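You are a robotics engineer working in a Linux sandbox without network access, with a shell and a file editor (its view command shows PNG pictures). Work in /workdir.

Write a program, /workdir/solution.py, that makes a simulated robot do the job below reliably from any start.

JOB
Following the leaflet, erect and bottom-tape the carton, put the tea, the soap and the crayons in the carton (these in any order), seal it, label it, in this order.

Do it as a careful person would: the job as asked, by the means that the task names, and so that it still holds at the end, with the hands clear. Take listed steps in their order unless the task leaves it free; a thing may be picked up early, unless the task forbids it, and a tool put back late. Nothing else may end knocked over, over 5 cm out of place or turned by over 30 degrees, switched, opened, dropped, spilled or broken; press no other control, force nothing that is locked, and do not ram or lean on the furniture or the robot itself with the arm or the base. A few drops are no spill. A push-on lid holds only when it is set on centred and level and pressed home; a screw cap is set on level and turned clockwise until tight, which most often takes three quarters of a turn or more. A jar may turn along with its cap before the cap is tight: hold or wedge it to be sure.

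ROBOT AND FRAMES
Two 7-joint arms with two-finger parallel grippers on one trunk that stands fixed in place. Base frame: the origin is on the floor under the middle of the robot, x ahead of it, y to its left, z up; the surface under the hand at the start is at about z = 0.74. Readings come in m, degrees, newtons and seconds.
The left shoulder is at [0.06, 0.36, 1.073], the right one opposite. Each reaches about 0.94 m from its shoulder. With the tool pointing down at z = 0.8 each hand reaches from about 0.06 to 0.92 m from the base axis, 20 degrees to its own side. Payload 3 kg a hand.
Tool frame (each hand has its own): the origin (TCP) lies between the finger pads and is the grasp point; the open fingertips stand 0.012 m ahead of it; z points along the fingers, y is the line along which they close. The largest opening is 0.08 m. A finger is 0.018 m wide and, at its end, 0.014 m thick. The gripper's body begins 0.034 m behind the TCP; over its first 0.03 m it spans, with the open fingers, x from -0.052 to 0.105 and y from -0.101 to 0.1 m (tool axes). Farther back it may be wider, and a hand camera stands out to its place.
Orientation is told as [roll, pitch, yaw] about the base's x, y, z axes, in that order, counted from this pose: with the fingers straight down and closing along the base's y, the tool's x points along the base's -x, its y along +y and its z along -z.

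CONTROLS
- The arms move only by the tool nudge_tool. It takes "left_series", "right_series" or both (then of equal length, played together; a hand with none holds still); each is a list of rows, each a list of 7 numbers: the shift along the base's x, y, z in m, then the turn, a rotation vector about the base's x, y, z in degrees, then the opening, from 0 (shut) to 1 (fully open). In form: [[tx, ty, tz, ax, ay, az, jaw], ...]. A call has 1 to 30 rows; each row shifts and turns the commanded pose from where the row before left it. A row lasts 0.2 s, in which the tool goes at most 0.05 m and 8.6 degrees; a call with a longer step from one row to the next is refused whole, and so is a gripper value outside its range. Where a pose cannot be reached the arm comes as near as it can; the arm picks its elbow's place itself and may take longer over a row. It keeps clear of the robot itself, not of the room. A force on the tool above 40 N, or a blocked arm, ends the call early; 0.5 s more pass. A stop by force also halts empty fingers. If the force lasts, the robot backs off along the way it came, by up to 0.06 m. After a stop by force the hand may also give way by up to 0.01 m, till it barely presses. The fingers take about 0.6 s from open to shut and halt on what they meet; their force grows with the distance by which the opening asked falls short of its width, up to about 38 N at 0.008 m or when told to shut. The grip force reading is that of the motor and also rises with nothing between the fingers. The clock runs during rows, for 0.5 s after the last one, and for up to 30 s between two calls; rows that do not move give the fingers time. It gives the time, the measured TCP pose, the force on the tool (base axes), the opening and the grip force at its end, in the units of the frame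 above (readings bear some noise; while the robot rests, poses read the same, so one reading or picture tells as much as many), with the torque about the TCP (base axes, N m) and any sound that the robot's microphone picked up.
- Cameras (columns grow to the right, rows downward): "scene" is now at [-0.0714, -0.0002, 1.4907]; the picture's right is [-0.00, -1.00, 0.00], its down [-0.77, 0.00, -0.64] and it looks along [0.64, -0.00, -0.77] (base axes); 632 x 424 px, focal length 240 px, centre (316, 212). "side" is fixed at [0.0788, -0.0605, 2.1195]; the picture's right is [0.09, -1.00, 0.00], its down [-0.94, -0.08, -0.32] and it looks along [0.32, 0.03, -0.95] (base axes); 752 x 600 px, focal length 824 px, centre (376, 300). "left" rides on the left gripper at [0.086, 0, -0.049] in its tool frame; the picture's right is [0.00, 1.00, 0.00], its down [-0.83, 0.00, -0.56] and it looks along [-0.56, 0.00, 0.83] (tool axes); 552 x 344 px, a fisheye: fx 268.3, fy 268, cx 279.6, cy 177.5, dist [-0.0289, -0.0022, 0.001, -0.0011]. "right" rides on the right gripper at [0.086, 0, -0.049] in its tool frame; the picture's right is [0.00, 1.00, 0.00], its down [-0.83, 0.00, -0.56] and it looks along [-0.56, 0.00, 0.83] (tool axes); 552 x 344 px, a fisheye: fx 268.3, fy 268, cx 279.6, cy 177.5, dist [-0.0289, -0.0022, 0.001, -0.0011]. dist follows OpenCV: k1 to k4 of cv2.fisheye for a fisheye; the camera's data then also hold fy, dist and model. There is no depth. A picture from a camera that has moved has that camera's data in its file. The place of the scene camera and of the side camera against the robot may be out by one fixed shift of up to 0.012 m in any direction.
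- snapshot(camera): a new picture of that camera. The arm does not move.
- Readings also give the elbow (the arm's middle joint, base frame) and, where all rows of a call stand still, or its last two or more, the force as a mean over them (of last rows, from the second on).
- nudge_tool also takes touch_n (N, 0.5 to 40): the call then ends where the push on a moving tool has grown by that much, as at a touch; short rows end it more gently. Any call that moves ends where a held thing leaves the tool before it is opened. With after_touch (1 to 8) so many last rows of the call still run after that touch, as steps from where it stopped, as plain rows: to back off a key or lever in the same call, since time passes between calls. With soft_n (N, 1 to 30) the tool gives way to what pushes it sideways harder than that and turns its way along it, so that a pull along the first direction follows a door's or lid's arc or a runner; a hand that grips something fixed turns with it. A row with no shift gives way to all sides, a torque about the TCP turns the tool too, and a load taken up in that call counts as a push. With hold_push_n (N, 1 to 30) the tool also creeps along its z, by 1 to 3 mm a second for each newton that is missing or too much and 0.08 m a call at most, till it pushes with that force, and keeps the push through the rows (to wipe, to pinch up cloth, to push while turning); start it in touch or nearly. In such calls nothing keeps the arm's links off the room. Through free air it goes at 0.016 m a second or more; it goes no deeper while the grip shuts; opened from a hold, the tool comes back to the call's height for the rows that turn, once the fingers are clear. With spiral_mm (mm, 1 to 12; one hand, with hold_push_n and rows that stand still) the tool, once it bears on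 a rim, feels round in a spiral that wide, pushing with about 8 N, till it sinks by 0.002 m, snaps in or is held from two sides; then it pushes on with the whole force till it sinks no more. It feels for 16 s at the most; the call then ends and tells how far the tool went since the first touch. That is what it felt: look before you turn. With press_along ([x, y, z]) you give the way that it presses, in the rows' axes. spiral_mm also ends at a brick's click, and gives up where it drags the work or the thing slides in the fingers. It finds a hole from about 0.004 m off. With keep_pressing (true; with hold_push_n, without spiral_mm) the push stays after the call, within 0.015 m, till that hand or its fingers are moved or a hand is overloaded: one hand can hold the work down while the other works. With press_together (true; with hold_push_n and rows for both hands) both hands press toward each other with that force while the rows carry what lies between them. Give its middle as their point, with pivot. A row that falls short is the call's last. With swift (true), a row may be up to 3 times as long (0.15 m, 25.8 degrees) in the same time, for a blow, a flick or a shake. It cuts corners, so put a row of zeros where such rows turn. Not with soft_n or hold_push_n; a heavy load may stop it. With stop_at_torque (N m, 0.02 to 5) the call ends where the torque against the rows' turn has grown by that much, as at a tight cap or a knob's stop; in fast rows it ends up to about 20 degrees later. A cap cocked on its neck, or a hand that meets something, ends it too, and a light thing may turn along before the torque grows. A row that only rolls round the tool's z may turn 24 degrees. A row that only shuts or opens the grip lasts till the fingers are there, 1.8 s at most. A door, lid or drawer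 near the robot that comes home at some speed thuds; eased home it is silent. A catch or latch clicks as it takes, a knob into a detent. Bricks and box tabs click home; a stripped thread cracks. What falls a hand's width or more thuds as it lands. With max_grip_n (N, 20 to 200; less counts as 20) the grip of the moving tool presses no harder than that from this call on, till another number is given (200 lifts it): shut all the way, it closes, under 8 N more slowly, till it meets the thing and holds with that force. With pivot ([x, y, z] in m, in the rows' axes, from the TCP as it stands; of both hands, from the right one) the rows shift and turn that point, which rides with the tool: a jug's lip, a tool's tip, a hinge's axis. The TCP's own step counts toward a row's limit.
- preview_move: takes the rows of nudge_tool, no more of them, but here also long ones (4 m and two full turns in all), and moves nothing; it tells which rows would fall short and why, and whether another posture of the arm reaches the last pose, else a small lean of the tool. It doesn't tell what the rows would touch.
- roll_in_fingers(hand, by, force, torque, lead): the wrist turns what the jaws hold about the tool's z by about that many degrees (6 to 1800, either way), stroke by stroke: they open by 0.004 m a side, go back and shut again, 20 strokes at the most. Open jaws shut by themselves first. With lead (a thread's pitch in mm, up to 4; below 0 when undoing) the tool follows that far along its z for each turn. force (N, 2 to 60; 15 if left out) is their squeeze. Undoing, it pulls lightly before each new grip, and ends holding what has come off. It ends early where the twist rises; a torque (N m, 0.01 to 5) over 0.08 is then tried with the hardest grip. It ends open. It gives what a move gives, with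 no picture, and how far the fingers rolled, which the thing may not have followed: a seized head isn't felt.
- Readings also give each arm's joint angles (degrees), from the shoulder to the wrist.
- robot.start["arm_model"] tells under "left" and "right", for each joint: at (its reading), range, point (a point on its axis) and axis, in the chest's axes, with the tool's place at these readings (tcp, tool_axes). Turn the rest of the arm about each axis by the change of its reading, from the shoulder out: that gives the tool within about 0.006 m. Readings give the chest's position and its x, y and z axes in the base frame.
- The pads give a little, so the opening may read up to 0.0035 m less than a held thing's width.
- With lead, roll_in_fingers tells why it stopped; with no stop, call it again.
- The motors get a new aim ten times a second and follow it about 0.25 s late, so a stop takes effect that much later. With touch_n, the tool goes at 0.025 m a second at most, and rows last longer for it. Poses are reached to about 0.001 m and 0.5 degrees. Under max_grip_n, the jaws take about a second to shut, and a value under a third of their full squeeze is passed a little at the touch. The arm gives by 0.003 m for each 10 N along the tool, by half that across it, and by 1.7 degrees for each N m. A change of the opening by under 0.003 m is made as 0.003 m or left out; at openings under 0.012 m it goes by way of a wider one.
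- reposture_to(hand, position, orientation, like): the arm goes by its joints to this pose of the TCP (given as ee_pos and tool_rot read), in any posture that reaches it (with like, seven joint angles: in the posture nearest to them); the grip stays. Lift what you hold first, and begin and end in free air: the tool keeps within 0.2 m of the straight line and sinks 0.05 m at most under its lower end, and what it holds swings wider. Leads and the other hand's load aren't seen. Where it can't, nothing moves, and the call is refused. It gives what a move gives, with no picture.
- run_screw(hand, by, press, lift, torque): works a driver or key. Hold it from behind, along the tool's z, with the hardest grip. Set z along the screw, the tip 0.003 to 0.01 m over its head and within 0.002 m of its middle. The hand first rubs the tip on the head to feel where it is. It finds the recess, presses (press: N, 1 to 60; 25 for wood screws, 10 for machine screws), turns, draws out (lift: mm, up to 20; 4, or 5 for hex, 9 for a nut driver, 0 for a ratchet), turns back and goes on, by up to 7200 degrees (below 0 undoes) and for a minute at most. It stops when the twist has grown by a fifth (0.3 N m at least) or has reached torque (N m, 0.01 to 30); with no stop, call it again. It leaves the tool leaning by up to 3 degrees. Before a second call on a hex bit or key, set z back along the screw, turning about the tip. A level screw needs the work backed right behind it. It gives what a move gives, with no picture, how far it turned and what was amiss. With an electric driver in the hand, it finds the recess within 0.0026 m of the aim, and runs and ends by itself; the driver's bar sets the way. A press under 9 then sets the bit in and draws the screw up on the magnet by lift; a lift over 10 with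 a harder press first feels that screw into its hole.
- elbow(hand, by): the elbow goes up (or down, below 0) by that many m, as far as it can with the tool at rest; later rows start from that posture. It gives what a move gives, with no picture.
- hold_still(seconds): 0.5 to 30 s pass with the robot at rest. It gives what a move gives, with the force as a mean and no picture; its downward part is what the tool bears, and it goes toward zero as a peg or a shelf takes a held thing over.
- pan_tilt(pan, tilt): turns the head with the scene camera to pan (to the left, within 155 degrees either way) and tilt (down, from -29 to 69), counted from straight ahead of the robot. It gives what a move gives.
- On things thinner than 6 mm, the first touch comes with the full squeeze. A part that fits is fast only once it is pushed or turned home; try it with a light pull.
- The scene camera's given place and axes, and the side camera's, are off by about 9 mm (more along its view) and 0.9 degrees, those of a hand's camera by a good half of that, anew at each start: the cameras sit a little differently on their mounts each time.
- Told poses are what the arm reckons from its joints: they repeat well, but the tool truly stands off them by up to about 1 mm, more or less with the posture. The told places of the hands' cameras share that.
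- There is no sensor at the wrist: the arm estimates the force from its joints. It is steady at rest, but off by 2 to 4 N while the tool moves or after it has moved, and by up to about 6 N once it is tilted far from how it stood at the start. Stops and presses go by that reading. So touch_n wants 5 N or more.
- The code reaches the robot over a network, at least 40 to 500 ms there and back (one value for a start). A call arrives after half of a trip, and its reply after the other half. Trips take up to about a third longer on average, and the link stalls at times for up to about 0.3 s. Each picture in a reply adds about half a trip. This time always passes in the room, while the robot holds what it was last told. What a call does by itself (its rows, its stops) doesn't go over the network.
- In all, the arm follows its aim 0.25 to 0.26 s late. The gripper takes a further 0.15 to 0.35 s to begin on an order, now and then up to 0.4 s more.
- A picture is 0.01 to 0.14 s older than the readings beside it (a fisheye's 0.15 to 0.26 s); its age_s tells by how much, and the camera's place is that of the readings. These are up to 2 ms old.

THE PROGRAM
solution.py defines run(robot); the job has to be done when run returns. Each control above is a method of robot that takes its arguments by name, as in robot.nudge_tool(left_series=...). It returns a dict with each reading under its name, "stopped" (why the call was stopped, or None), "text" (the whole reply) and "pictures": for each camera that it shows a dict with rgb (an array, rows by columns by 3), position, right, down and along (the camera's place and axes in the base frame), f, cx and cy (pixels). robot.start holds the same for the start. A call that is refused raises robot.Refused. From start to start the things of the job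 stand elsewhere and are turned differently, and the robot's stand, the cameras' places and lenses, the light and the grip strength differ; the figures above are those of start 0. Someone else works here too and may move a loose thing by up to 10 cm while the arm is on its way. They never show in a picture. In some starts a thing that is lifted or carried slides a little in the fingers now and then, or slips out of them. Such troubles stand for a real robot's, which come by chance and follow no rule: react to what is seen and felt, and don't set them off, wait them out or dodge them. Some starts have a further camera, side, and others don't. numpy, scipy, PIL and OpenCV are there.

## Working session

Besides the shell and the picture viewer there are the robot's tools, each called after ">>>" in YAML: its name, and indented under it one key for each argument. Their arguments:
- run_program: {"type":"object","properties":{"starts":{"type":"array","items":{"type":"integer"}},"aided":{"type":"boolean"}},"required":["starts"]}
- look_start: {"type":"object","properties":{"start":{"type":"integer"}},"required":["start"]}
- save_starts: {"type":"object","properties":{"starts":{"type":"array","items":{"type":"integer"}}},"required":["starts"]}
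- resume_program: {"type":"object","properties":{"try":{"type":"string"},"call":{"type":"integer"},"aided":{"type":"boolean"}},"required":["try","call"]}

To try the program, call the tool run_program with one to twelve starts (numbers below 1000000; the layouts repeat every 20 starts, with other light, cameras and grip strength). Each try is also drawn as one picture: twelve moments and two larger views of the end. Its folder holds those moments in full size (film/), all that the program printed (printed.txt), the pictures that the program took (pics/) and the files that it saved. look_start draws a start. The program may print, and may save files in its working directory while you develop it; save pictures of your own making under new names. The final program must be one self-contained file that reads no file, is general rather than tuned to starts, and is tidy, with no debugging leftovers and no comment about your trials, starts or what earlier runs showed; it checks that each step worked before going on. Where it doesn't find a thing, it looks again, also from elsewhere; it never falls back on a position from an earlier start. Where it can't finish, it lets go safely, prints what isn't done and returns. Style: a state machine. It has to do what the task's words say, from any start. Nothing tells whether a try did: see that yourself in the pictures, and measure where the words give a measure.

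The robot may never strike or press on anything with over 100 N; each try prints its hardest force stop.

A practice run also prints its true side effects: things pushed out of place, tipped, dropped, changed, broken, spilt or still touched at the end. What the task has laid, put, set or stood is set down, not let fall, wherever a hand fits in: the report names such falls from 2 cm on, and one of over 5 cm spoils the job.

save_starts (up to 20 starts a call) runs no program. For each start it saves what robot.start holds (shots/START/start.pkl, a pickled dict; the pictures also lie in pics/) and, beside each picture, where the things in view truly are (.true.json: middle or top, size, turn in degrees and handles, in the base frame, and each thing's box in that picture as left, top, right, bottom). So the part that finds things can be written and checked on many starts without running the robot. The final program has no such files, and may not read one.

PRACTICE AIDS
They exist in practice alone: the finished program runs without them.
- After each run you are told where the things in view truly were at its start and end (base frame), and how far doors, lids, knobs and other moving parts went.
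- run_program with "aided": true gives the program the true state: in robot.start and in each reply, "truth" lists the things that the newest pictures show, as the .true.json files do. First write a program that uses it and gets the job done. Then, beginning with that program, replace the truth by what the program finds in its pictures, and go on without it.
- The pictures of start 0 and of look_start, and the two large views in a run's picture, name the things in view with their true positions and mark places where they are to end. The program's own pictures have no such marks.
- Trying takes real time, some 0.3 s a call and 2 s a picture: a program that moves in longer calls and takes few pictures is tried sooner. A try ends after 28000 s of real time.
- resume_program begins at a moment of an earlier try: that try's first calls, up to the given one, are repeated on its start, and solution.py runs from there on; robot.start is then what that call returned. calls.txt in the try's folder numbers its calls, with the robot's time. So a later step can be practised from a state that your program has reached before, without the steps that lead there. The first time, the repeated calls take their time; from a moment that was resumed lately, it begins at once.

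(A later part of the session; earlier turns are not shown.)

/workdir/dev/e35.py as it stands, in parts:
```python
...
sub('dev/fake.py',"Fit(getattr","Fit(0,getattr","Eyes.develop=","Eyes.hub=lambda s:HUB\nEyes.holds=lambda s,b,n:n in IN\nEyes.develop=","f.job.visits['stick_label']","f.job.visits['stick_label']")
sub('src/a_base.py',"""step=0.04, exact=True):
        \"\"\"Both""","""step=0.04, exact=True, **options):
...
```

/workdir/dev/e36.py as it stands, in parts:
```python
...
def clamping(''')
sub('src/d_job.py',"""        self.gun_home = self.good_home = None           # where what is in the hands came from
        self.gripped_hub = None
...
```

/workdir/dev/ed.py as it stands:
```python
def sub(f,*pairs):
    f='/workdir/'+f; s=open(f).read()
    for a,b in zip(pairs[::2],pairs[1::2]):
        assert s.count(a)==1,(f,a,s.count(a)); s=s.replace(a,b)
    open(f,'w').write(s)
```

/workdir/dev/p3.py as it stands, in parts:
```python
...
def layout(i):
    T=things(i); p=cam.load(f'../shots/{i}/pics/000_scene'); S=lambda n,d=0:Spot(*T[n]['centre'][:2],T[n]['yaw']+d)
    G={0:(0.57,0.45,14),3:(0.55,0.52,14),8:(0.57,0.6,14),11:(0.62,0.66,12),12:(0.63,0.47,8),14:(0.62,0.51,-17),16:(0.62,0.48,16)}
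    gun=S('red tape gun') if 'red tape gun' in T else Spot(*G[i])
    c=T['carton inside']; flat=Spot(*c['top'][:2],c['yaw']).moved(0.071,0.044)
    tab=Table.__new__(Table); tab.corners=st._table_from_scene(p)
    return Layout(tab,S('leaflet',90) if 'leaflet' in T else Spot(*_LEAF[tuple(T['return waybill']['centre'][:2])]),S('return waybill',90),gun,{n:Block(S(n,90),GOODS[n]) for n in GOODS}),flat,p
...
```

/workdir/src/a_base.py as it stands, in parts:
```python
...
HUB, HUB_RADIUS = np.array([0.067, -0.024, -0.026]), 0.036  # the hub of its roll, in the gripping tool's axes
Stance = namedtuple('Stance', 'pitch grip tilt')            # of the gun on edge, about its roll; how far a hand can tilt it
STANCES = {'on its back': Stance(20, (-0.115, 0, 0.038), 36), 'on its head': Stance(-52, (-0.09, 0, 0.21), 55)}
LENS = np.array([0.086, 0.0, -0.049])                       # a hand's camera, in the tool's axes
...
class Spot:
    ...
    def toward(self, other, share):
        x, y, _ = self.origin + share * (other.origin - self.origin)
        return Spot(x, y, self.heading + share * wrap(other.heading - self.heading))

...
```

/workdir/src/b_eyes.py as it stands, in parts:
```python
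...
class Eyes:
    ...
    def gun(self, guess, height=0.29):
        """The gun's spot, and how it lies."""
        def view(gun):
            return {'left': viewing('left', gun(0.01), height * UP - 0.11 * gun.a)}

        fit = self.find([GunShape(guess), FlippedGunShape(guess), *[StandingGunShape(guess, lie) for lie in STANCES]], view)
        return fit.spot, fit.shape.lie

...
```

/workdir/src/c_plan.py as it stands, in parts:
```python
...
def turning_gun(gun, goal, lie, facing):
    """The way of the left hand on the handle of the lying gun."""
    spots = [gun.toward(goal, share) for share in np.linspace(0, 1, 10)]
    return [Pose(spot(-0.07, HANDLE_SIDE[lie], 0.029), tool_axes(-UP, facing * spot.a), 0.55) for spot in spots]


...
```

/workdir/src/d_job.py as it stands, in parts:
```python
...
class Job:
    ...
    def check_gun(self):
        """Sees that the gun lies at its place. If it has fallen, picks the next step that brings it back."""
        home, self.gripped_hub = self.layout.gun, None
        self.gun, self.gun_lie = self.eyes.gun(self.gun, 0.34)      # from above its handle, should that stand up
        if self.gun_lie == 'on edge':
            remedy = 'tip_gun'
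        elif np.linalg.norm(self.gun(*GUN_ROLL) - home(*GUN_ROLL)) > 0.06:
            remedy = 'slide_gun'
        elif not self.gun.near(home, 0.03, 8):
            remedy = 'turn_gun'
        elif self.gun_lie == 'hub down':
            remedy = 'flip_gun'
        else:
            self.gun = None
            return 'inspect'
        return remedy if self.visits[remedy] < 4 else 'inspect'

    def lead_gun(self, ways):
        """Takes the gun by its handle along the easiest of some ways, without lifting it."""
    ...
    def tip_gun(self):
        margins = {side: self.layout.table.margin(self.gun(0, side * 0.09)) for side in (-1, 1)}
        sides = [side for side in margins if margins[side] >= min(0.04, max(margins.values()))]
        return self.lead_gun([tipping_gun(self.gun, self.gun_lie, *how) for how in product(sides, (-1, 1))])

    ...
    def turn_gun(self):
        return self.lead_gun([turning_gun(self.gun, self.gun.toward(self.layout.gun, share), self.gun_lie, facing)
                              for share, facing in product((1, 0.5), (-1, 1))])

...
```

```bash
cd /workdir; cat src/a_shapes.py src/b_eyes.py
```

```text
# ---------------------------------------------------------------------------- fitting shapes to pictures

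def face(middle, along, up):
    """The rectangle that rises by up from a side with this middle."""
    return [middle - along / 2, middle + along / 2, middle + along / 2 + up, middle - along / 2 + up]


def cuboid(size, foot=(0, 0, 0)):
    a, n, up = np.diag(size)
    sides = [face(s * across / 2, along, up) for s in (1, -1) for across, along in ((a, n), (n, a))]
    return np.array(sides + [face(up - a / 2, n, a), face(-a / 2, n, a)]) + foot


def agreement(faces, picture, mask):
    """The area of a shape's silhouette, the mask's sum over it, the length of its edges in view and how much of that shows."""
    shares = np.arange(16)[:, None] / 16
    ring = (faces[:, :, None] * (1 - shares) + np.roll(faces, -1, 1)[:, :, None] * shares).reshape(len(faces), -1, 3)
    pixels = picture.project(ring)
    cover = np.zeros(mask.shape, np.uint8)
    for polygon in np.int32(pixels[:, ::2] * 16):
        cv2.fillPoly(cover, [polygon], 1, shift=4)
    piece = np.roll(pixels[:, ::2], -1, 1) - pixels[:, ::2]
    real, imaginary, clear = np.moveaxis(sample(picture.edges, pixels[:, 1::2]), -1, 0)
    shown = np.maximum(-real * cos(2 * heading_of(piece)) - imaginary * sin(2 * heading_of(piece)), 0) ** 2
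    length = np.linalg.norm(piece, axis=-1)
    breadth = 2 * abs((pixels[:, 1::2, 0] * piece[..., 1]).sum(1)) / length.sum(1)      # the edges of a face seen edge-on count once
    length *= clear * picture.sees(ring[:, 1::2], faces) * np.interp(breadth, (2, 6), (0.5, 1))[:, None]
    area = cv2.countNonZero(cover)
    return area * cv2.mean(picture.clear, cover)[0], area * cv2.mean(mask, cover)[0], length.sum(), (length * shown).sum()


def climb(score, values, steps, halvings):
    """The values near these with the highest score, sought in ever smaller steps."""
    best, moves = score(values), np.diag(steps)[np.nonzero(steps)]
    for _ in range(halvings):
        start = None
        while start is not values:
            start = values
            for move in (*moves, *-moves, None):
                trial = 2 * values - start if move is None else values + move
                if (value := score(trial)) > best:
                    values, best = trial, value
        moves = moves / 2
    return values


Fit = namedtuple('Fit', 'rank score spot rest shape')


class Shape:
    """How a thing looks, and the spot where it is expected. Its values: x, y, heading and the rest of what can change about it."""

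    rest, steps, headings, tries = (), (0.008, 0.008, 6), range(0, 360, 15), 6
    patch, patch_size, overhang = (0, 0, 0), 0.1, 0.0   # where on the thing most of its colour is, and how far off the table at most
    least_cover, least_edges = 0.5, 0.3

    def __init__(self, guess=None):
        self.guess = guess

    def faces(self, values):
        return Spot(*values).world(self.own_faces)

    def plausible(self, values, pictures):
        return True

    def rank(self, values, pictures):
        """A shape of a higher rank is preferred wherever it fits."""
        return 0

    def candidates(self, pictures, masks, table):
        """Spots with all headings, where the pictures show most of the thing's colour on the table."""
        places = grid(np.arange(0.15, 1.15, 0.01), np.arange(-0.65, 0.9, 0.01), TABLE + self.patch[2])
        shown = sum(p.at(np.maximum(mask - 0.25, 0), places) for p, mask in zip(pictures, masks))
        clear = sum(p.at(p.clear, places) for p in pictures)
        share = cv2.GaussianBlur(shown / (clear + 0.5) * (table.margin(places) > -self.overhang), (0, 0), self.patch_size / 0.01)
        for _ in range(2):
            peak = places[np.unravel_index(share.argmax(), share.shape)]
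            share[np.linalg.norm(places - peak, axis=-1) < 2 * self.patch_size] = 0
            yield from (Spot(*peak[:2], heading).moved(-self.patch[0], -self.patch[1]) for heading in self.headings)

    def fit(self, pictures, table=None):
        """The fit that explains the pictures best, near the guess or anywhere on a table; None if it is poor."""
        masks = [np.float32(self.mask(p)) * p.clear for p in pictures]

        def totals(values):
            faces = self.faces(values)
            return np.sum([agreement(faces, *view) for view in zip(pictures, masks)], 0)

        def rough(values):
            return totals(values) @ (0, 1, 0, 0.5)

        def fine(values):
            return totals(values) @ (0, 1, -3, 12)

        starts = [vec(*self.guess, *self.rest)] if self.guess else []
        if table:
            starts += sorted((vec(*spot, *self.rest) for spot in self.candidates(pictures, masks, table)), key=rough)[-self.tries:]
        fits = [self.polish(fine, climb(rough, start, 2 * vec(*self.steps), 3)) for start in starts]
        best = max(fits, key=lambda values: (self.plausible(values, pictures), fine(values)))
        hops = [np.r_[best[:2] + size * level(best[2] + by)[:2], best[2:]] for size in (0.007, 0.014) for by in range(0, 360, 90)]
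        best = self.polish(fine, max([best] + [climb(fine, hop, vec(*self.steps) / 4, 2) for hop in hops], key=fine))
        area, covered, length, shown = totals(best)
        if area > 200 and covered > self.least_cover * area and shown > self.least_edges * length and self.plausible(best, pictures):
            return Fit(self.rank(best, pictures), fine(best), Spot(*best[:2], wrap(best[2])), best[3:], self)
        return None

    def polish(self, score, values):
        return climb(score, values, vec(*self.steps) / 2, 5)


def best_fit(shapes, pictures, table=None):
    return max(filter(None, (shape.fit(pictures, table) for shape in shapes)), key=lambda fit: (fit.rank, fit.score), default=None)


class GoodShape(Shape):
    headings, patch_size, least_cover, least_edges = range(0, 180, 15), 0.035, 0.0, 0.35

    def __init__(self, name, size, guess=None):
        super().__init__(guess)
        self.name, self.size, self.own_faces, self.patch = name, size, cuboid(size), 0.7 * size[2] * UP

    def mask(self, picture):
        pale = np.maximum(picture.white(-0.5), picture.glare())
        return np.maximum(2 * picture.tinted(self.name), 1.2 * closed(pale, 7)) - 1

    def plausible(self, values, pictures):
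        """Some of it shows its own colour."""
        area, coloured, _, _ = np.sum([agreement(self.faces(values), p, p.tinted(self.name)) for p in pictures], 0)
        return coloured > 0.1 * area


class FlatShape(Shape):
    name, steps = 'flat carton', (0.008, 0.008, 3)
    own_faces = np.array([face(vec(a, -0.0008, z), FLAT[1] * Y, vec(length, 0, rise))
                          for a, z, length, rise in ((-0.1725, 0.007, 0.14, 0.005), (-0.0325, 0.0127, 0.202, 0))])

    def mask(self, picture):
        return 2 * closed(picture.tinted('card'), 7) - 1

    def plausible(self, values, pictures):
        """The dark slots between the flaps are behind the middle."""
        slots = [Spot(*values).world(grid(a + np.arange(-0.012, 0.013, 0.002), np.r_[-0.11:-0.06:8j, 0.06:0.11:8j], 0.011))
                 for a in (-0.031, 0.031)]
        behind, ahead = (sum(np.ptp(p.at(p.colour[..., 2] * p.clear, slot).mean(1)) for p in pictures) for slot in slots)
        return behind > ahead


class GunShape(Shape):
    """The red parts of the lying gun: its handle and the middle of its hub."""

    name, lie, headings, patch, patch_size, overhang = 'tape gun', 'hub up', range(0, 360, 5), GUN_ROLL - 0.001 * UP, 0.03, 0.08
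    own_faces = np.vstack([cuboid((0.133, 0.021, 0.023), (-0.086, -0.0175, 0.0175)), [face(patch - 0.024 * X, 0.048 * Y, 0.048 * X)]])

    def mask(self, picture):
        return 2 * picture.tinted('red') - 1

    def plausible(self, values, pictures):
        """The handle looks much the same however the gun lies; the hub tells."""
        hub = self.faces(values)[-1]
        return max(p.at(p.tinted('red'), (hub + hub.mean(0)) / 2).mean() for p in pictures) > 0.3


class FlippedGunShape(GunShape):
    """The gun lying on its other side, where its frame hides most of the hub."""

    lie, patch = 'hub down', (-0.095, 0.018, 0.038)
    own_faces = np.vstack([cuboid((0.112, 0.021, 0.023), (-0.096, 0.018, 0.015)), [face(vec(0.016, -0.031, 0.052), 0.014 * Y, 0.04 * X)]])


class StandingGunShape(GunShape):
    """The handle of the gun that stands on edge, about its roll; the hub faces left."""

    headings = range(0, 360, 10)

    def __init__(self, guess, lie):
        super().__init__(guess)
        self.own_faces = cuboid((0.133, 0.028, 0.021), (-0.132, 0, 0.015)) @ turn(STANCES[lie].pitch * Y) + 0.053 * UP
        self.lie, self.patch = lie, self.own_faces.mean((0, 1))

    def plausible(self, values, pictures):
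        """The roll tells which end of the handle is which."""
        roll = Spot(*values).world(grid((-0.04, 0, 0.04), (-0.018, 0.018), 0.06))
        return max(p.at(p.tinted('tape'), roll).mean() for p in pictures) > 0.2


def fit_hub(picture, hand):
    """The middle of the held gun's red hub, which fills the hand's picture, in the tool's axes; None if it is not there."""
    bright = picture.colour[..., 2] - np.median(picture.colour[..., 2])
    pixels = np.argwhere((picture.lit & (bright < 0.8))[::5, ::5])[:, ::-1] * 5
    pixels = pixels[picture.rays(pixels) @ hand.R[:, 2] < cos(38)]      # right before the lens the hub is too near to show
    eye, rays = LENS + picture.shift @ hand.R, picture.rays(pixels) @ hand.R
    dark_rim = ramp(closed(bright, 31) - bright, 0.3, 0.5)
    red = sample(ramp(picture.colour[..., 0] - picture.colour[..., 1], 0.2, 0.3) * (1 - dark_rim), pixels)

    def misses(hub):
        normal = vec(HUB[2] - hub[2], 0, HUB[0])        # the gun pivots about the grip
        on_hub = eye - hub + rays * ((hub - eye) @ normal / np.maximum(rays @ normal, 1e-6))[:, None]
        return ramp(np.linalg.norm(on_hub, axis=1) - HUB_RADIUS, 0.001, -0.001) - red

    fit = least_squares(misses, HUB, x_scale=0.001)
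    return fit.x if abs(fit.fun).sum() < 0.5 * red.sum() else None


class FeederShape(Shape):
    """The feeder with the label that stands out of it, about the label's middle."""

    name, patch, patch_size, least_cover = 'label', (0.035, 0, 0.06), 0.06, 0.1
    own_faces = np.vstack([cuboid(FEEDER - vec(0.011, 0, 0.001), 0.0315 * X),
                           [face(vec(-LABEL[0] / 2, 0, FEEDER[2]), LABEL[1] * Y, LABEL[0] * X)]])

    def mask(self, picture):
        body = picture.tinted('feeder') * ramp(picture.colour[..., 2], -0.1, -0.3)
        return np.maximum(2 * body, 1.2 * closed(picture.white(), 9)) - 1


class LeafletShape(Shape):
    name, steps, headings, patch, least_cover = 'leaflet', (0.02, 0.02, 6), range(-45, 46, 15), (-0.04, 0, 0.11), 0.3
    own_faces = np.array([face(-LEAFLET[0] / 2 * X, LEAFLET[1] * Y, LEAFLET[2] * vec(LEAFLET_SLOPE, 0, 1))])

    def mask(self, picture):
        paper = picture.white()
        printed = cv2.dilate(np.float32(closed(paper, 15) - paper > 0.7), np.ones((31, 31)))
        return closed(paper, 25) * (1 + printed) - 1


# flaps: how far the near, far, left and right flap of the end that is up are folded in.
Carton = namedtuple('Carton', 'box skew flaps end')
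SEALED = (90, 90, 90, 90)
SEAM = grid(np.linspace(-0.095, 0.095, 20), (-0.008, 0.008), CARD)


class CartonShape(Shape):
    """The standing carton. The rest of its values are the skew and the four flaps."""

    name, steps, headings, tries = 'carton', (0.008, 0.008, 4, 4, 0, 0, 0, 0), range(-60, 91, 30), 2
    patch, patch_size, least_cover = (0, 0, 0.1), 0.08, 0.35

    def __init__(self, guess):
        super().__init__(guess.box)
        self.end, self.rest = guess.end, (guess.skew, *guess.flaps)
        self.sealed = guess.flaps == SEALED

    def faces(self, values):
        x, y, heading, skew, *flaps = values
        long, short = level(heading), level(heading + skew)
        along, out = np.array([short, short, long, long]), level(heading + vec(skew + 90, skew - 90, 90, -90))
        feet = vec(x, y, TABLE + 0.001) + [-0.1 * long, 0.1 * long, 0.07 * short, -0.07 * short] + 0.002 * out
        wall, flap, height, angle = np.array([(0.14, 0.14, 0.205, 0.205), (0.135, 0.135, 0.194, 0.194),
                                              RIM[self.end] + 0.001 - vec(CARD, CARD, 0, 0), flaps])[..., None]
        sides = np.hstack([face(feet, wall * along, height * UP),
                           face(feet + height * UP, flap * along, FLAP * (UP * cos(angle) - out * sin(angle)))]).swapaxes(0, 1)
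        return sides if self.end == 'bottom' else np.vstack([sides, [face(feet[0], WIDTH * short, LENGTH * long)]])

    def mask(self, picture):
        card = np.maximum(picture.tinted('card'), picture.tinted('tape'))
        return np.maximum(2 * card, ramp(picture.colour[..., 2], -1.2, -1.6)) - 1

    def plausible(self, values, pictures):
        """It looks the same from behind, but is never turned that far."""
        return abs(wrap(values[2] - 15)) < 90

    def rank(self, values, pictures):
        """Tape on the seam speaks for a sealed carton, the lack of it against."""
        seam = Spot(*values[:3]).world(SEAM + RIM[self.end] * UP)
        return self.sealed * (min(p.at(p.tinted('tape'), seam).mean() for p in pictures) - 0.3)

    def polish(self, fine, values):
        if self.sealed:
            return super().polish(fine, values)

        def score(trial):
            return fine(trial) - 12 * np.minimum(abs(trial[4:] - self.rest[1:]), 20).sum()

        for _ in range(2):
            values = climb(score, values, vec(*self.steps) / 2, 2)
            for i in 6, 7, 4, 5:
                covered = max(values[6:]) > 25
                angles = range(-90, 70, 4) if i > 5 else [88] if covered else range(-30, 70, 4)
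                values = max((np.r_[values[:i], angle, values[i + 1:]] for angle in angles), key=score)
        return climb(score, values, vec(0.004, 0.004, 2, 2, 0, 0, 4, 4) + vec(0, 0, 0, 0, 4, 4, 0, 0) * (not covered), 4)


class Table:
    """The outline of the table: the rectangle round all that the pictures show bare."""

    def __init__(self, pictures):
        places = grid(np.arange(0.1, 1.3, 0.004), np.arange(-0.7, 1.0, 0.004), TABLE)
        bare, clear = sum(p.at(p.bare(), places) for p in pictures), sum(p.at(p.clear, places) for p in pictures)
        bare = cv2.morphologyEx(np.uint8(bare > 0.4 * clear + 0.5), cv2.MORPH_OPEN, np.ones((6, 6)))
        _, parts, stats, _ = cv2.connectedComponentsWithStats(closed(bare, 25))
        corners = cv2.boxPoints(cv2.minAreaRect(np.float32(places[parts == 1 + stats[1:, cv2.CC_STAT_AREA].argmax(), :2])))
        self.corners = corners if cv2.contourArea(corners, True) > 0 else corners[::-1]

    def margin(self, points):
        """How far points lie within the outline."""
        sides = unit(np.roll(self.corners, -1, 0) - self.corners)
        inward = np.c_[-sides[:, 1], sides[:, 0]]
        return (points[..., :2] @ inward.T - (self.corners * inward).sum(1)).min(-1)
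# ---------------------------------------------------------------------------- seeing

def viewing(hand, target, offset):
    """The pose that looks at a target from about this offset, but not from too near the shoulder."""
    x, y, _ = target + offset - SHOULDER[hand]
    eye = target + offset + max(np.sqrt(max(0.33 ** 2 - y ** 2, 0)) - x, 0) * X
    return looking(eye, target, unit((target - eye + 0.12 * (target - SHOULDER[hand])) * (1, 1, 0) + max(eye[0] - target[0], 0) * X))


def overview(x, apart, z, aim, roll):
    return {h: looking(vec(x, 0.09 + side * apart, z), vec(aim, 0.09 + side * 0.19, TABLE), level(-side * roll))
            for h, side in SIDE.items()}


class Eyes:
    """Finds and checks things with the hand cameras."""

    OVERVIEWS = (overview(0.42, 0.39, 1.12, 0.62, 45), overview(0.3, 0.26, 1.08, 0.7, 0),
                 overview(0.45, 0.34, 1.15, 0.62, -50), overview(0.58, 0.29, 1.22, 0.6, 0))

    def __init__(self, robot, arms):
        self.robot, self.arms = robot, arms
        self.mounts = self.colours = self.table = self.pictures = None

    def snapshots(self, poses):
        away = {h: pose for h, pose in poses.items() if np.linalg.norm(self.arms.aim[h].p - pose.p) > 0.02}
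        if away:
            self.arms.travel(exact=False, **away)
        self.arms.wait(0.5)                             # a picture is older than the pose told with it
        return [(h, self.robot.snapshot(camera=h)['pictures'][h]) for h in poses]

    def develop(self, snapshots):
        self.pictures = [Picture(told, self.mounts[h], self.colours[h]) for h, told in snapshots]
        return self.pictures

    def look(self, **poses):
        return self.develop(self.snapshots(poses))

    def glance(self, hand):
        return self.look(**{hand: self.arms.aim[hand]})

    # ---- finding

    def survey(self):
        """Calibrates the cameras and finds everything: the layout, and the flat carton's spot."""
        snapshots = [snapshot for poses in self.OVERVIEWS for snapshot in self.snapshots(poses)]
        self.mounts = fit_mounts(snapshots)
        self.colours = {h: table_colour([told for hand, told in snapshots if hand == h]) for h in HANDS}
        pictures = self.develop(snapshots)
        self.table = Table(pictures)

        def place(shape):
            return (shape.fit(pictures, self.table) or self.search([shape])).spot

        goods = {name: Block(place(GoodShape(name, size)), size) for name, size in GOODS.items()}
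        return Layout(self.table, place(LeafletShape()), place(FeederShape()), place(GunShape()), goods), place(FlatShape())

    def search(self, shapes):
        """Looks the whole table over from other places."""
        for poses in (Arms.PARK, *self.OVERVIEWS):
            pictures = self.look(**{h: poses[h] for h in HANDS if not self.arms.holds(h)})
            if fit := best_fit(shapes, pictures, self.table):
                return fit
        raise Trouble(f'no picture shows the {shapes[0].name}')

    def find(self, shapes, view):
        """Measures a thing that has one of these shapes. view gives the poses that see a spot well."""
        for aside in (0, 0, 0.08, -0.08):               # glare may spoil one view
            poses = {h: pose.shifted(aside * pose.R[:, 1]).raised(abs(aside) / 2) for h, pose in view(shapes[0].guess).items()}
            fit = best_fit(shapes, self.look(**poses), self.table)
            if fit and fit.spot.near(shapes[0].guess, 0.04, 180):
                return fit
            fit = fit or self.search(shapes)
            for shape in shapes:
                shape.guess = fit.spot
        raise Trouble(f'the {shapes[0].name} cannot be measured')

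    def flat(self, guess):
        def view(flat):
            return {h: viewing(h, flat() + 0.03 * X, vec(-0.17, side * 0.2, 0.33)) for h, side in SIDE.items()}

        return self.find([FlatShape(guess)], view).spot

    def carton(self, *guesses):
        """The carton, which is about like one of some guesses: a Carton if it stands, a Spot if it lies flat."""
        def view(box):
            middle = box(up=RIM[guesses[0].end] - 0.04)
            return {h: viewing(h, middle + vec(0.02, -side * 0.03, 0), vec(-0.17, side * 0.25, 0.29))
                    for h, side in SIDE.items() if not self.arms.holds(h)}

        fit = self.find([CartonShape(guess) if isinstance(guess, Carton) else FlatShape(guess) for guess in guesses], view)
        return Carton(fit.spot, fit.rest[0], tuple(fit.rest[1:]), fit.shape.end) if len(fit.rest) else fit.spot

    def good(self, name, guess):
        def view(spot):
            return {'right': viewing('right', spot(), 0.3 * UP - 0.13 * unit((spot() - SHOULDER['right']) * (1, 1, 0)))}

        sizes = [size for size in permutations(GOODS[name]) if size[0] > size[1]]           # it may lie on any side
        fit = self.find([GoodShape(name, size, guess.spot) for size in sizes], view)
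        return Block(fit.spot, fit.shape.size)

    def gun(self, guess, height=0.29):
        """The gun's spot, and how it lies."""
        def view(gun):
            return {'left': viewing('left', gun(0.01), height * UP - 0.11 * gun.a)}

        fit = self.find([GunShape(guess), FlippedGunShape(guess), *[StandingGunShape(guess, lie) for lie in STANCES]], view)
        return fit.spot, fit.shape.lie

    def label(self, guess):
        def view(label):
            return {'right': looking(label(-0.09, -0.03, 0.29), label(-0.01, 0, FEEDER[2]), label.a)}

        return self.find([FeederShape(guess)], view).spot

    def hub(self):
        hub = fit_hub(*self.glance('left'), self.arms.pose('left'))
        if hub is None:
            raise Trouble("the gun's hub is not to be seen in the hand")
        return hub

    def gun_slip(self, gripped_hub):
        """How far the gun has slid along its handle since it was gripped, and by what angle it has pivoted."""
        moved = self.hub() - gripped_hub
        pivot = moved[2] / HUB[0]
        return vec(moved[0] + pivot * HUB[2], np.degrees(pivot))

    # ---- checking

    def share(self, colour, points):
        """How many of some points have a colour in one of the latest pictures."""
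        return np.max([p.at(p.tinted(colour), points) for p in self.pictures], 0).mean()

    def good_in_place(self, name, good):
        fit = GoodShape(name, good.size, good.spot).fit(self.glance('right'))
        return fit and fit.spot.near(good.spot, 0.008, 6)

    def gun_in_place(self, gun):
        self.glance('left')
        return self.share('red', gun.world(grid(np.linspace(-0.13, -0.06, 15), (-0.02, -0.014), 0.04))) > 0.8

    def flat_in_place(self, flat):
        self.glance('right')
        around = grid(np.linspace(-0.2, 0.2, 21), np.linspace(-0.15, 0.15, 16), 0.011)
        return self.share('card', flat.world(around[(abs(around[..., :2]) > vec(*FLAT) / 2 + 0.02).any(-1)])) < 0.15

    def holds(self, box, name):
        """Whether the latest pictures show a good through the open top of the carton."""
        top = box.world(grid(np.arange(-0.09, 0.09, 0.002), np.arange(-0.06, 0.06, 0.002), RIM['top']))
        return max(cv2.erode(p.at(p.tinted(name), top), np.ones((4, 4))).mean() for p in self.pictures) > 0.018

    def taped(self, box, rim):
        """Whether the tape on the seam goes on down the far wall."""
        self.look(right=looking(box(0.2, -0.08, 0.37), box(0.22, -0.04), -level(60)))
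        tab, beside = (self.share('tape', box.world(list(product([0.104], (-n, n), rim - np.linspace(0.01, 0.035, 8)))))
                       for n in (0.008, 0.045))
        return tab - beside > 0.2

    def labelled(self, label, height):
        return self.share('paper', label.world(grid(np.linspace(-0.04, 0.04, 17), np.linspace(-0.02, 0.02, 9), height))) > 0.4
```

```bash
cd /workdir; python3 - <<'E'
import sys; sys.path.insert(0,'dev')
from ed import sub
sub('src/d_job.py', "if self.gun_lie == 'on edge':", "if self.gun_lie in STANCES:",
 "for how in product(sides, (-1, 1))])", "for how in product(sides, STANCES[self.gun_lie].facings)])")
sub('src/a_base.py', """Stance = namedtuple('Stance', 'pitch grip tilt')            # of the gun on edge, about its roll; how far a hand can tilt it
STANCES = {'on its back': Stance(20, (-0.115, 0, 0.038), 36), 'on its head': Stance(-52, (-0.09, 0, 0.21), 55)}""",
"""Stance = namedtuple('Stance', 'pitch grip facings tilt')    # of the gun on edge, about its roll, and how a hand can tilt it
STANCES = {'on its back': Stance(20, (-0.115, 0, 0.038), (-1,), 36), 'on its head': Stance(-52, (-0.09, 0, 0.21), (-1, 1), 55)}""")
E
./B resume=87_105@511 stop=inspect; ls runs | tail -8
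```

```text
087_start107
087_start108
087_start109
087_start110
087_start111
088_start104
089_start104
090_start105
```

>>> resume_program:
  try: "087_start105"
  call: 511
  aided: true

```text
start 105: the program ran to its end; ended at 1307 s after 115 calls; force stops 0; side effects: none; picture: runs/091_start105/film.png
truly, at the start (base frame, m): tea middle [0.694, -0.08, 0.77], turned 84.0 degrees; carton inside top [0.527, 0.257, 0.813], turned -108.0 degrees; soap middle [0.446, -0.202, 0.757], turned -64.0 degrees; crayons middle [0.468, -0.385, 0.754], turned -136.0 degrees; return waybill middle [0.615, -0.24, 0.815], turned -90.0 degrees; carton left bottom flap middle [0.5, 0.298, 0.748], turned to 0.0 degrees (shut 90.0, open 0.0); carton left wall middle [0.579, 0.272, 0.748], turned to 2.0 degrees (shut 90.0, open 0.0); red tape gun middle [0.584, 0.454, 0.769], turned 10.0 degrees; carton front bottom flap middle [0.487, 0.27, 0.742], turned to 0.0 degrees (shut 90.0, open 0.0); carton left top flap middle [0.657, 0.246, 0.748], turned to 0.0 degrees (shut 90.0, open 0.0); carton front top flap middle [0.651, 0.216, 0.742], turned to 0.0 degrees (shut 90.0, open 0.0); label feeder middle [0.641, -0.24, 0.777], turned -90.0 degrees; carton back wall middle [0.525, 0.11, 0.751], turned to 178.0 degrees (shut 90.0, open 0.0); carton back bottom flap middle [0.443, 0.138, 0.751], turned to 0.0 degrees (shut 90.0, open 0.0); carton back top flap middle [0.607, 0.083, 0.751], turned to 0.0 degrees (shut 90.0, open 0.0); carton right bottom flap middle [0.437, 0.108, 0.744], turned to -0.0 degrees (shut 90.0, open 0.0)
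truly, at the end (base frame, m): carton middle [0.527, 0.121, 0.792], turned -4.0 degrees; return waybill middle [0.615, -0.24, 0.815], turned -90.0 degrees; red tape gun middle [0.578, 0.463, 0.769], turned 2.0 degrees; carton front top flap middle [0.525, 0.086, 0.843], turned to 90.3 degrees (shut 90.0, open 0.0); carton left top flap middle [0.459, 0.056, 0.839], turned to 90.0 degrees (shut 90.0, open 0.0); carton right top flap middle [0.591, 0.043, 0.839], turned to 90.0 degrees (shut 90.0, open 0.0); label feeder middle [0.641, -0.24, 0.777], turned -90.0 degrees
truly, parts that move: carton left bottom flap turns from 90 (shut) to 0 (open) degrees: 0 at the start, 0 to 0 on the way, 0 at the end; carton left wall turns from 90 (shut) to 0 (open) degrees: 2 at the start, 2 to 87.4 on the way, 87.4 at the end; carton front bottom flap turns from 90 (shut) to 0 (open) degrees: 0 at the start, 0 to 0 on the way, 0 at the end; carton left top flap turns from 90 (shut) to 0 (open) degrees: 0 at the start, 0 to 90 on the way, 90 at the end; carton front top flap turns from 90 (shut) to 0 (open) degrees: 0 at the start, 0 to 90.3 on the way, 90.3 at the end; carton back wall turns from 90 (shut) to 0 (open) degrees: 178 at the start, 92.6 to 178 on the way, 92.6 at the end; carton back bottom flap turns from 90 (shut) to 0 (open) degrees: 0 at the start, 0 to 0 on the way, 0 at the end; carton back top flap turns from 90 (shut) to 0 (open) degrees: 0 at the start, 0 to 90.3 on the way, 90.3 at the end
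tip_gun: the left hand cannot reach its pose
recover: the left hand cannot reach its pose
recover: the left hand cannot reach its pose
stopped at inspect
```

```bash
cd /workdir; cat L; Q=1 bash L 091_start105 0 2000 | cut -c1-220 | head -130
```

```text
#!/bin/bash
# L [run-glob] [from-call] : log without joint angles (Q=1 keeps them)
d=$(ls -d /workdir/runs/${1:-*}* | sort -V | tail -1); echo $d
awk -v f=${2:-0} -v t=${3:-9999} '/^[0-9]+ /{n=$1} n>=f && n<=t' $d/log.txt | grep -v '^  File\|^    \|^Trace' | sed -E "s/ nudge//; $( [ -z "$Q" ] && echo 's/ q[-0-9,]+//g')" | cut -c1-190
/workdir/runs/091_start105
== check_gun @511
512 snapshots+3 repos t1081 L F1,0,-1 w53.8 q-17,1,7,114,0,80,0 R F0,-1,0 w80.0 q1,-20,0,121,11,93,0 
513 snapshots+3 t1082 L F0,0,0 w79.8 q-17,5,6,119,0,71,0 
514 snapshots+4 hold_ t1084 L F1,-1,0 w79.8 q-17,5,6,119,0,71,0 R F1,-1,0 w80.0 q1,-20,0,121,11,93,0 
516 snapshots+3 t1088 L F0,0,0 w79.8 q-16,1,6,114,0,80,0 
517 snapshots+3 repos t1090 L F0,0,-1 w79.8 q2,-4,0,121,-11,78,-56 R F1,0,1 w80.0 q1,-20,0,121,11,93,0 
518 snapshots+3 t1091 L F1,0,1 w79.8 q2,0,0,126,-12,69,-54 
519 snapshots+4 hold_ t1092 L F1,0,0 w79.8 q2,0,0,126,-12,69,-54 R F0,1,1 w80.0 q1,-20,0,121,11,93,0 
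   see gun  515 335 -87 on its head ERR 2.4 -14 0.0 (0.24, 0.13, 125, False) (0.67, 0.27, 1694, False) (0.92, 0.42, 3867, True) (0.84, 0.48, 7758, True) (0.45, 0.19, 1134, False) (0.72, 0.22
== tip_gun @520
521 lead_gun+3 t1096 L F2,0,0 w79.8 q2,-4,0,121,-11,78,-56 
522 lead_gun+3 repos t1098 L F2,0,1 w79.8 q-8,-15,0,135,0,59,-95 R F0,1,1 w80.0 q1,-20,0,121,11,93,0 
523 lead_gun+3 t1100 L F0,0,2 w71.8 q-8,-9,0,142,0,47,-94 
524 grip_handle+1 t1101 L F1,0,1 w71.8 q-8,-4,0,144,0,40,-94 
525 grip_handle+2 t1103 L F1,0,1 w33.8 q-8,-5,0,144,0,40,-95 
526 lead_gun+5 t1107 L F2,-1,-1 w33.8 q-5,72,0,29,-2,127,-93 left hand out of reach, approached as far as the arm can: row 15 (row 15: the arm is stretched; short by 0.009 m and 2.0 degrees)
!! tip_gun: the left hand cannot reach its pose
== recover @526
527 withdraw+3 hold_ t1109 L F2,-1,-1 w33.8 q-5,72,-1,27,-1,128,-93 R F1,0,0 w80.0 q1,-20,0,121,11,93,0 
528 withdraw+7 t1110 L F1,-1,-2 w50.0 q-5,72,-1,27,-1,128,-93 R F1,0,0 w80.0 q1,-20,0,121,11,93,0 
529 withdraw+8 t1111 L F1,-2,-2 w50.0 q-5,72,-1,27,-1,128,-93 R F0,0,-2 w80.0 q1,-19,0,118,11,95,0 left hand out of reach, approached as far as the arm can: row 1 (row 1: the arm is stretche
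530 withdraw+9 t1112 L F0,-2,0 w50.0 q-5,70,-1,27,-1,131,-94 left hand out of reach, approached as far as the arm can: row 2 (row 2: the arm is stretched; short by 0.035 m and 0.0 degrees) 
!! recover: the left hand cannot reach its pose
== recover @530
531 withdraw+3 hold_ t1114 L F0,-3,-1 w50.0 q-5,70,-1,27,-1,131,-94 R F1,1,-2 w80.0 q1,-19,0,118,11,95,0 
532 withdraw+7 t1115 L F0,-3,-1 w65.9 q-5,70,-1,27,-1,131,-94 R F1,1,-2 w80.0 q1,-19,0,118,11,95,0 
533 withdraw+8 t1116 L F0,-2,-2 w65.9 q-5,70,-1,27,-1,131,-94 R F0,0,-2 w80.0 q1,-18,0,115,10,97,0 left hand out of reach, approached as far as the arm can: row 1 (row 1: the arm is stretche
534 withdraw+9 t1117 L F1,-3,-2 w65.9 q-5,69,-1,25,-1,134,-94 left hand out of reach, approached as far as the arm can: row 1 (row 1: the arm is stretched; short by 0.012 m and 0.0 degrees) 
!! recover: the left hand cannot reach its pose
== recover @534
535 withdraw+3 hold_ t1119 L F1,-3,-2 w65.9 q-5,69,-1,25,-1,133,-94 R F-1,-1,0 w80.0 q1,-18,0,115,10,97,0 
536 withdraw+7 t1120 L F1,-3,-2 w80.0 q-5,69,-1,25,-1,133,-94 R F-1,-1,0 w80.0 q1,-18,0,115,10,97,0 
537 withdraw+8 t1121 L F1,-3,-2 w80.0 q-5,69,-1,25,-1,133,-94 R F0,-1,0 w80.0 q1,-17,-1,112,10,99,0 left hand out of reach, approached as far as the arm can: row 1 (row 1: the arm is stretch
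538 withdraw+9 t1122 L F1,-3,-2 w80.0 q-4,65,-2,28,-1,133,-94 left hand out of reach, approached as far as the arm can: row 1 (row 1: the arm is stretched; short by 0.02 m and 0.0 degrees) 
539 withdraw+9 repos t1125 L F2,0,0 w80.0 q-26,-1,-4,103,5,102,-33 R F1,1,0 w80.0 q1,-17,-1,112,10,99,0 
540 withdraw+9 repos t1126 L F2,0,0 w80.0 q-26,-1,-4,103,5,102,-33 R F0,0,2 w80.0 q2,-20,0,123,11,91,0 
541 withdraw+9 t1127 L F2,0,0 w80.0 q-26,-1,-4,103,5,102,-33 R F0,0,2 w80.0 q2,-20,0,123,11,91,0 
== check_gun @541
542 snapshots+3 repos t1129 L F-1,-1,1 w80.0 q-9,-3,12,120,-10,78,-56 R F1,0,1 w80.0 q2,-20,0,123,11,91,0 
543 snapshots+3 t1130 L F1,-1,0 w80.0 q-9,0,11,125,-12,70,-54 
544 snapshots+4 hold_ t1132 L F1,-1,0 w80.0 q-9,0,11,125,-12,70,-54 R F0,-1,1 w80.0 q2,-20,0,123,11,91,0 
546 snapshots+3 t1136 L F1,0,0 w80.0 q-8,-3,11,120,-10,78,-56 
547 snapshots+3 repos t1138 L F0,-2,1 w80.0 q1,31,1,72,-13,105,-56 R F0,0,0 w80.0 q2,-20,0,123,11,91,0 
548 snapshots+3 t1139 L F1,-2,0 w80.0 q1,32,1,80,-13,96,-54 
549 snapshots+4 hold_ t1140 L F1,-2,0 w80.0 q1,32,1,80,-13,96,-54 R F0,0,-1 w80.0 q2,-20,0,123,11,91,0 
   see gun  597 351 -125 hub down err -0.9 -0.7 0.2 (-0.01, 0.05, -781, False) (0.79, 0.54, 4233, True) (0.33, 0.37, 1729, False) (0.0, 0.0, 0, False) (-0.32, 0.19, -999, False) (0.87, 0.77,
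== slide_gun @550
551 slide_gun+3 t1144 L F1,-3,0 w80.0 q1,31,1,73,-13,104,-56 
552 slide_gun+3 repos t1148 L F2,1,2 w80.0 q2,-4,3,124,0,60,-159 R F-1,0,0 w80.0 q2,-20,0,123,11,91,0 
553 slide_gun+3 t1150 L F0,0,1 w39.9 q5,18,0,133,0,28,-159 
554 slide_gun+4 t1151 L F0,-1,1 w39.9 q5,22,0,133,0,25,-159 
555 slide_gun+4 t1152 L F0,-2,9 w39.9 q5,22,0,132,0,24,-159 
556 slide_gun+4 t1153 L F-1,-2,11 w39.9 q5,22,0,132,0,24,-159 
557 slide_gun+4 t1156 L F-1,-2,7 w39.7 q-9,29,-1,120,1,30,-177 
558 slide_gun+4 t1157 L F0,0,0 w39.9 q-9,23,-1,121,0,35,-176 
== check_gun @558
559 snapshots+3 t1159 L F1,0,0 w39.9 q-10,5,0,112,0,62,-176 
560 snapshots+3 repos t1164 L F2,-1,0 w39.9 q-5,1,-4,114,0,80,0 R F0,0,0 w80.0 q2,-20,0,123,11,91,0 
561 snapshots+3 t1166 L F0,0,1 w80.0 q-5,5,-4,119,0,72,0 
562 snapshots+4 hold_ t1167 L F0,0,1 w80.0 q-5,5,-4,119,0,72,0 R F-1,0,0 w80.0 q2,-20,0,123,11,91,0 
564 snapshots+3 t1171 L F0,-1,0 w80.0 q-5,1,-4,114,0,80,0 
565 snapshots+3 reposture_to REFUSED it found no way there; nothing moved
566 snapshots+3 reposture_to REFUSED it found no way there; nothing moved
567 snapshots+3 t1175 L F0,-1,0 w80.0 q-10,57,0,27,-16,122,-58 left hand out of reach, approached as far as the arm can: row 10 (row 10: the arm is stretched; short by 0.009 m and 3.0 degree
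568 snapshots+3 elbow t1176 L F0,-1,0 w80.0 q-10,57,0,27,-16,122,-58 R F-1,0,0 w80.0 q2,-20,0,123,11,91,0 left hand out of reach, approached as far as the arm can: row 1 
569 snapshots+3 t1177 L F2,-1,0 w80.0 q-9,59,-1,26,-15,121,-60 left hand out of reach, approached as far as the arm can: row 1 (row 1: the arm is stretched; short by 0.026 m and 3.0 degrees)
570 snapshots+4 hold_ t1178 L F2,-1,0 w80.0 q-10,59,-1,26,-15,121,-59 R F0,-1,-1 w80.0 q2,-20,0,123,11,91,0 
   see gun  652 517 -125 hub down err -0.2 0.3 0.4 (0.43, 0.54, 476, False) (0.54, 0.46, 1320, True) (0.52, 0.36, 541, False) (0.73, 0.38, 316, False) (-0.28, 0.15, -739, False) (0.79, 0.75,
== turn_gun @571
572 lead_gun+3 repos t1184 L F0,0,0 w80.0 q-18,23,1,87,0,69,-142 R F1,0,-2 w80.0 q2,-20,0,123,11,91,0 
573 lead_gun+3 t1186 L F-1,0,1 w43.9 q-18,42,0,96,0,41,-142 
574 grip_handle+1 t1188 L F0,0,0 w43.9 q-18,47,0,94,0,38,-141 
575 grip_handle+2 t1190 L F0,0,1 w22.0 q-18,47,0,94,-1,38,-141 
576 lead_gun+5 t1194 L F1,2,1 w21.9 q16,26,-22,140,35,17,-28 
577 lead_gun+6 t1196 L F1,1,1 w43.9 q16,26,-22,140,35,17,-28 
== check_gun @577
578 snapshots+3 t1198 L F0,0,1 w43.9 q29,-19,-39,134,-13,60,8 
579 snapshots+3 reposture_to REFUSED it found no way there; nothing moved
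580 snapshots+3 reposture_to REFUSED it found no way there; nothing moved
581 snapshots+3 t1202 L F1,-1,0 w80.0 q0,58,-32,32,6,119,-68 left hand out of reach, approached as far as the arm can: row 12 (row 12: the arm is stretched; short by 0.018 m and 5.0 degrees)
582 snapshots+3 elbow t1203 L F1,-1,0 w80.0 q0,58,-32,32,6,119,-68 R F-1,0,-1 w80.0 q2,-20,0,123,11,91,0 left hand out of reach, approached as far as the arm can: row 1 
583 snapshots+3 repos t1205 L F1,-3,0 w80.0 q-9,56,-1,30,-16,121,-61 R F0,0,0 w80.0 q2,-20,0,123,11,91,0 
584 snapshots+3 t1206 L F1,-3,0 w80.0 q-8,61,-4,27,-14,120,-64 left hand out of reach, approached as far as the arm can: row 2 (row 2: the arm is stretched; short by 0.037 m and 3.0 degrees)
585 snapshots+4 hold_ t1207 L F1,-3,0 w80.0 q-8,61,-4,27,-14,120,-64 R F0,-1,1 w80.0 q2,-20,0,123,11,91,0 
587 snapshots+3 t1212 L F1,-2,-1 w80.0 q-8,60,-4,27,-14,120,-64 left hand out of reach, approached as far as the arm can: row 1 (row 1: the arm is stretched; short by 0.032 m and 0.0 degrees
588 snapshots+3 repos t1215 L F2,1,0 w80.0 q-25,-2,-5,103,5,102,-33 R F0,0,-2 w80.0 q2,-20,0,123,11,91,0 
589 snapshots+3 t1216 L F2,1,-1 w80.0 q-25,-2,-5,103,5,102,-33 
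590 snapshots+4 hold_ t1217 L F2,1,-1 w80.0 q-25,-2,-5,103,5,102,-33 R F0,0,-2 w80.0 q2,-20,0,123,11,91,0 
593 snapshots+3 repos t1225 L F0,0,-1 w80.0 q-15,1,4,113,0,80,-1 R F-1,0,-1 w80.0 q2,-20,0,124,11,91,0 
594 snapshots+3 t1226 L F0,-1,1 w80.0 q-14,5,4,119,0,72,-1 
595 snapshots+4 hold_ t1227 L F0,-1,1 w80.0 q-14,5,4,119,0,72,-1 R F-1,0,-1 w80.0 q2,-20,0,123,11,91,0 
   see gun  585 459 10 hub down err 1.7 0.8 -0.1 (-0.46, 0.12, -915, False) (0.33, 0.44, 1548, False) (0.06, 0.28, 229, False) (-0.26, 0.1, -725, False) (-0.69, 0.12, -2500, False) (0.6, 0.5
== flip_gun @596
597 flip_gun+6 t1231 L F0,-1,-1 w80.0 q-14,1,4,113,0,80,-1 
598 flip_gun+6 repos t1233 L F2,1,1 w80.0 q-12,-26,0,145,0,60,-3 R F0,-1,-1 w80.0 q2,-20,0,123,11,91,0 
599 flip_gun+6 t1235 L F0,0,2 w43.9 q-12,10,-1,155,1,13,-4 
600 grip_handle+1 t1237 L F1,0,1 w43.9 q-12,18,0,153,2,7,-5 
601 grip_handle+2 t1238 L F0,-1,0 w21.9 q-12,18,0,153,2,7,-5 
602 flip_gun+8 t1246 L F-1,0,-2 w21.9 q5,7,-13,132,27,0,-25 
603 flip_gun+8 t1249 L F-1,0,-2 w21.9 q5,18,-16,112,23,10,-20 
604 flip_gun+10 t1256 L F0,2,-1 w21.9 q-46,16,37,124,-13,3,-180 
605 flip_gun+10 t1262 L F3,0,2 w21.9 q-111,5,86,169,-25,1,-180 
606 flip_gun+10 t1264 L F0,0,1 w21.9 q-41,15,10,162,-50,2,-159 
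607 flip_gun+11 t1266 L F1,0,0 w43.9 q-42,15,11,163,-49,2,-160 
== check_gun @607
608 snapshots+3 t1269 L F0,0,-1 w43.9 q-20,-41,3,156,2,65,-199 
609 snapshots+3 repos t1275 L F0,0,0 w43.9 q-19,-10,4,128,-1,78,-10 R F-1,0,0 w80.0 q2,-20,0,123,11,91,0 
610 snapshots+3 t1276 L F1,0,0 w80.0 q-19,-6,4,133,-1,69,-9 
611 snapshots+4 hold_ t1277 L F1,0,-1 w80.0 q-19,-6,4,133,-1,69,-9 R F-1,0,0 w80.0 q2,-20,0,123,11,91,0 
   see gun  508 470 1.7 hub up err -1.0 0.3 -0.3 (0.84, 0.69, 6836, True) (0.18, 0.24, 354, False) (0.4, 0.51, 3037, False) (0.46, 0.23, 1411, False)
== slide_gun @612
613 slide_gun+3 t1282 L F2,0,0 w80.0 q-19,-10,3,128,-1,78,-10 
614 slide_gun+3 repos t1287 L F1,0,1 w80.0 q-13,-6,0,126,0,60,-178 R F-2,0,0 w80.0 q2,-20,0,123,11,91,0 
615 slide_gun+3 t1289 L F0,0,2 w39.9 q-13,17,0,135,0,27,-178 
616 slide_gun+4 t1290 L F1,-1,3 w39.9 q-13,20,0,135,0,24,-178 
617 slide_gun+4 t1291 L F1,-1,2 w39.9 q-13,21,0,135,0,23,-178 
618 slide_gun+4 t1292 L F1,0,4 w39.9 q-13,22,0,135,0,23,-178 
619 slide_gun+4 t1294 L F-1,-1,10 w39.9 q-13,22,0,135,0,22,-178 
620 slide_gun+4 t1295 L F-5,2,8 w39.7 q-12,29,1,120,-1,29,-175 
621 slide_gun+4 t1296 L F1,0,-1 w39.9 q-13,23,1,121,-1,35,-175 
== check_gun @621
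622 snapshots+3 t1298 L F0,0,0 w39.9 q-14,5,3,112,0,62,-175 
623 snapshots+3 repos t1304 L F0,-1,0 w39.9 q-9,1,-1,114,0,80,0 R F1,1,0 w80.0 q2,-20,0,123,11,91,0 
624 snapshots+3 t1305 L F0,0,1 w80.0 q-9,5,-1,119,0,71,0 
625 snapshots+4 hold_ t1306 L F0,0,1 w80.0 q-9,5,-1,119,0,71,0 R F0,1,-1 w80.0 q2,-20,0,123,11,91,0 
   see gun  577 465 2.6 hub up err -1.4 2.3 0.6 (0.85, 0.62, 5616, True) (0.16, 0.2, 117, False) (0.39, 0.31, 1425, False) (0.45, 0.26, 1621, False)
== inspect @626
!! stopped at inspect
real 186 cpu 33
```

View /workdir/runs/091_start105/film.png

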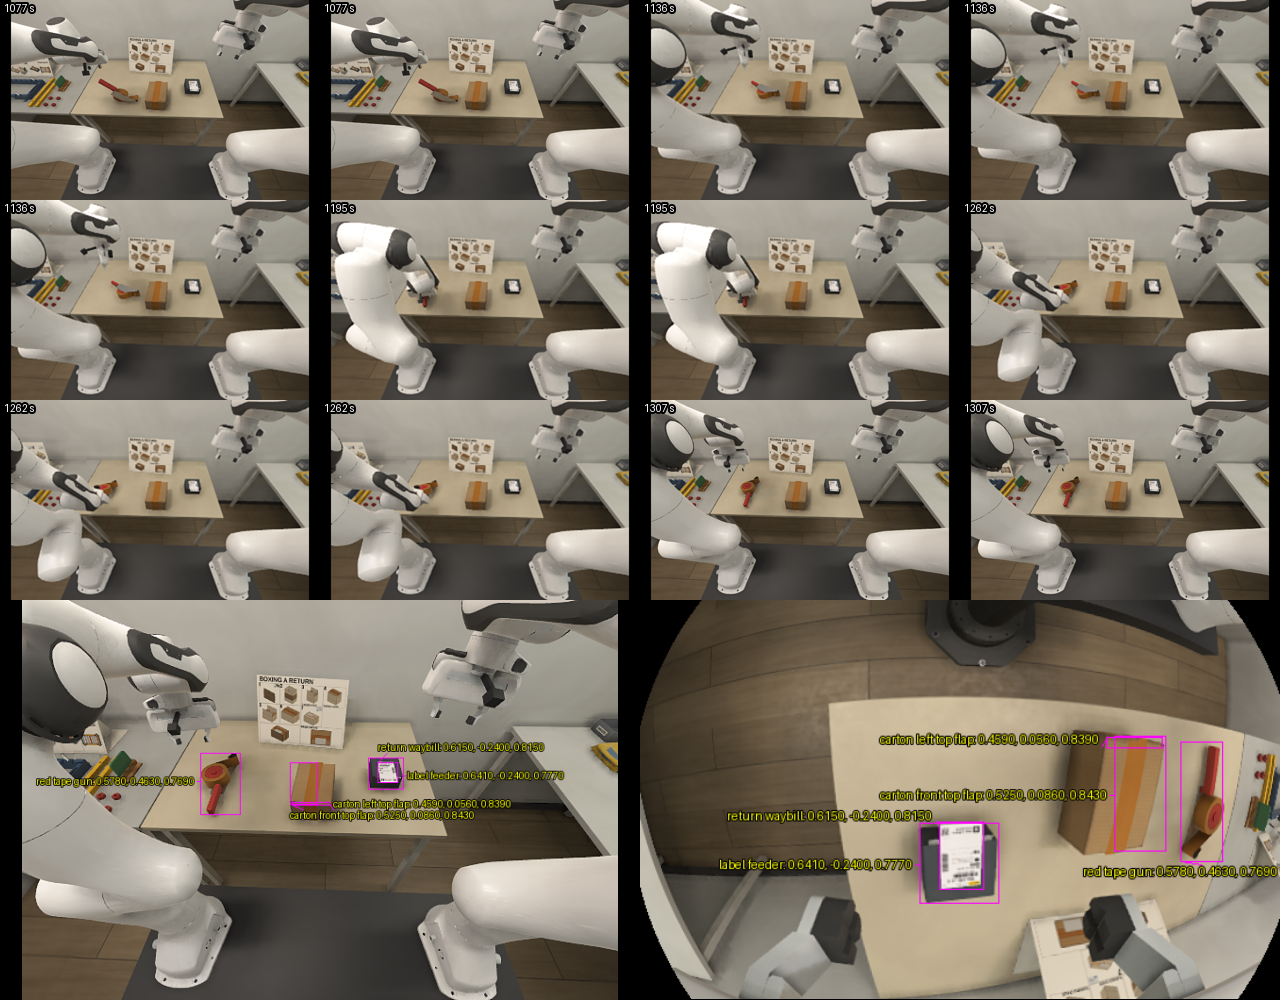

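```bash
cd /workdir; python3 - <<'E'
import sys; sys.path.insert(0,'dev')
from ed import sub
sub('src/d_job.py', """        return self.lead_gun([turning_gun(self.gun, self.gun.toward(self.layout.gun, share), self.gun_lie, facing)
                              for share, facing in product((1, 0.5), (-1, 1))])""",
"""        gun, self.gun = self.gun, self.layout.gun
        return self.lead_gun([turning_gun(gun, gun.toward(self.gun, share), self.gun_lie, facing)
                              for share, facing in product((1, 0.5), (-1, 1))])""")
E
./B resume=87_105@757 stop=inspect
```

```text
(no output)
```

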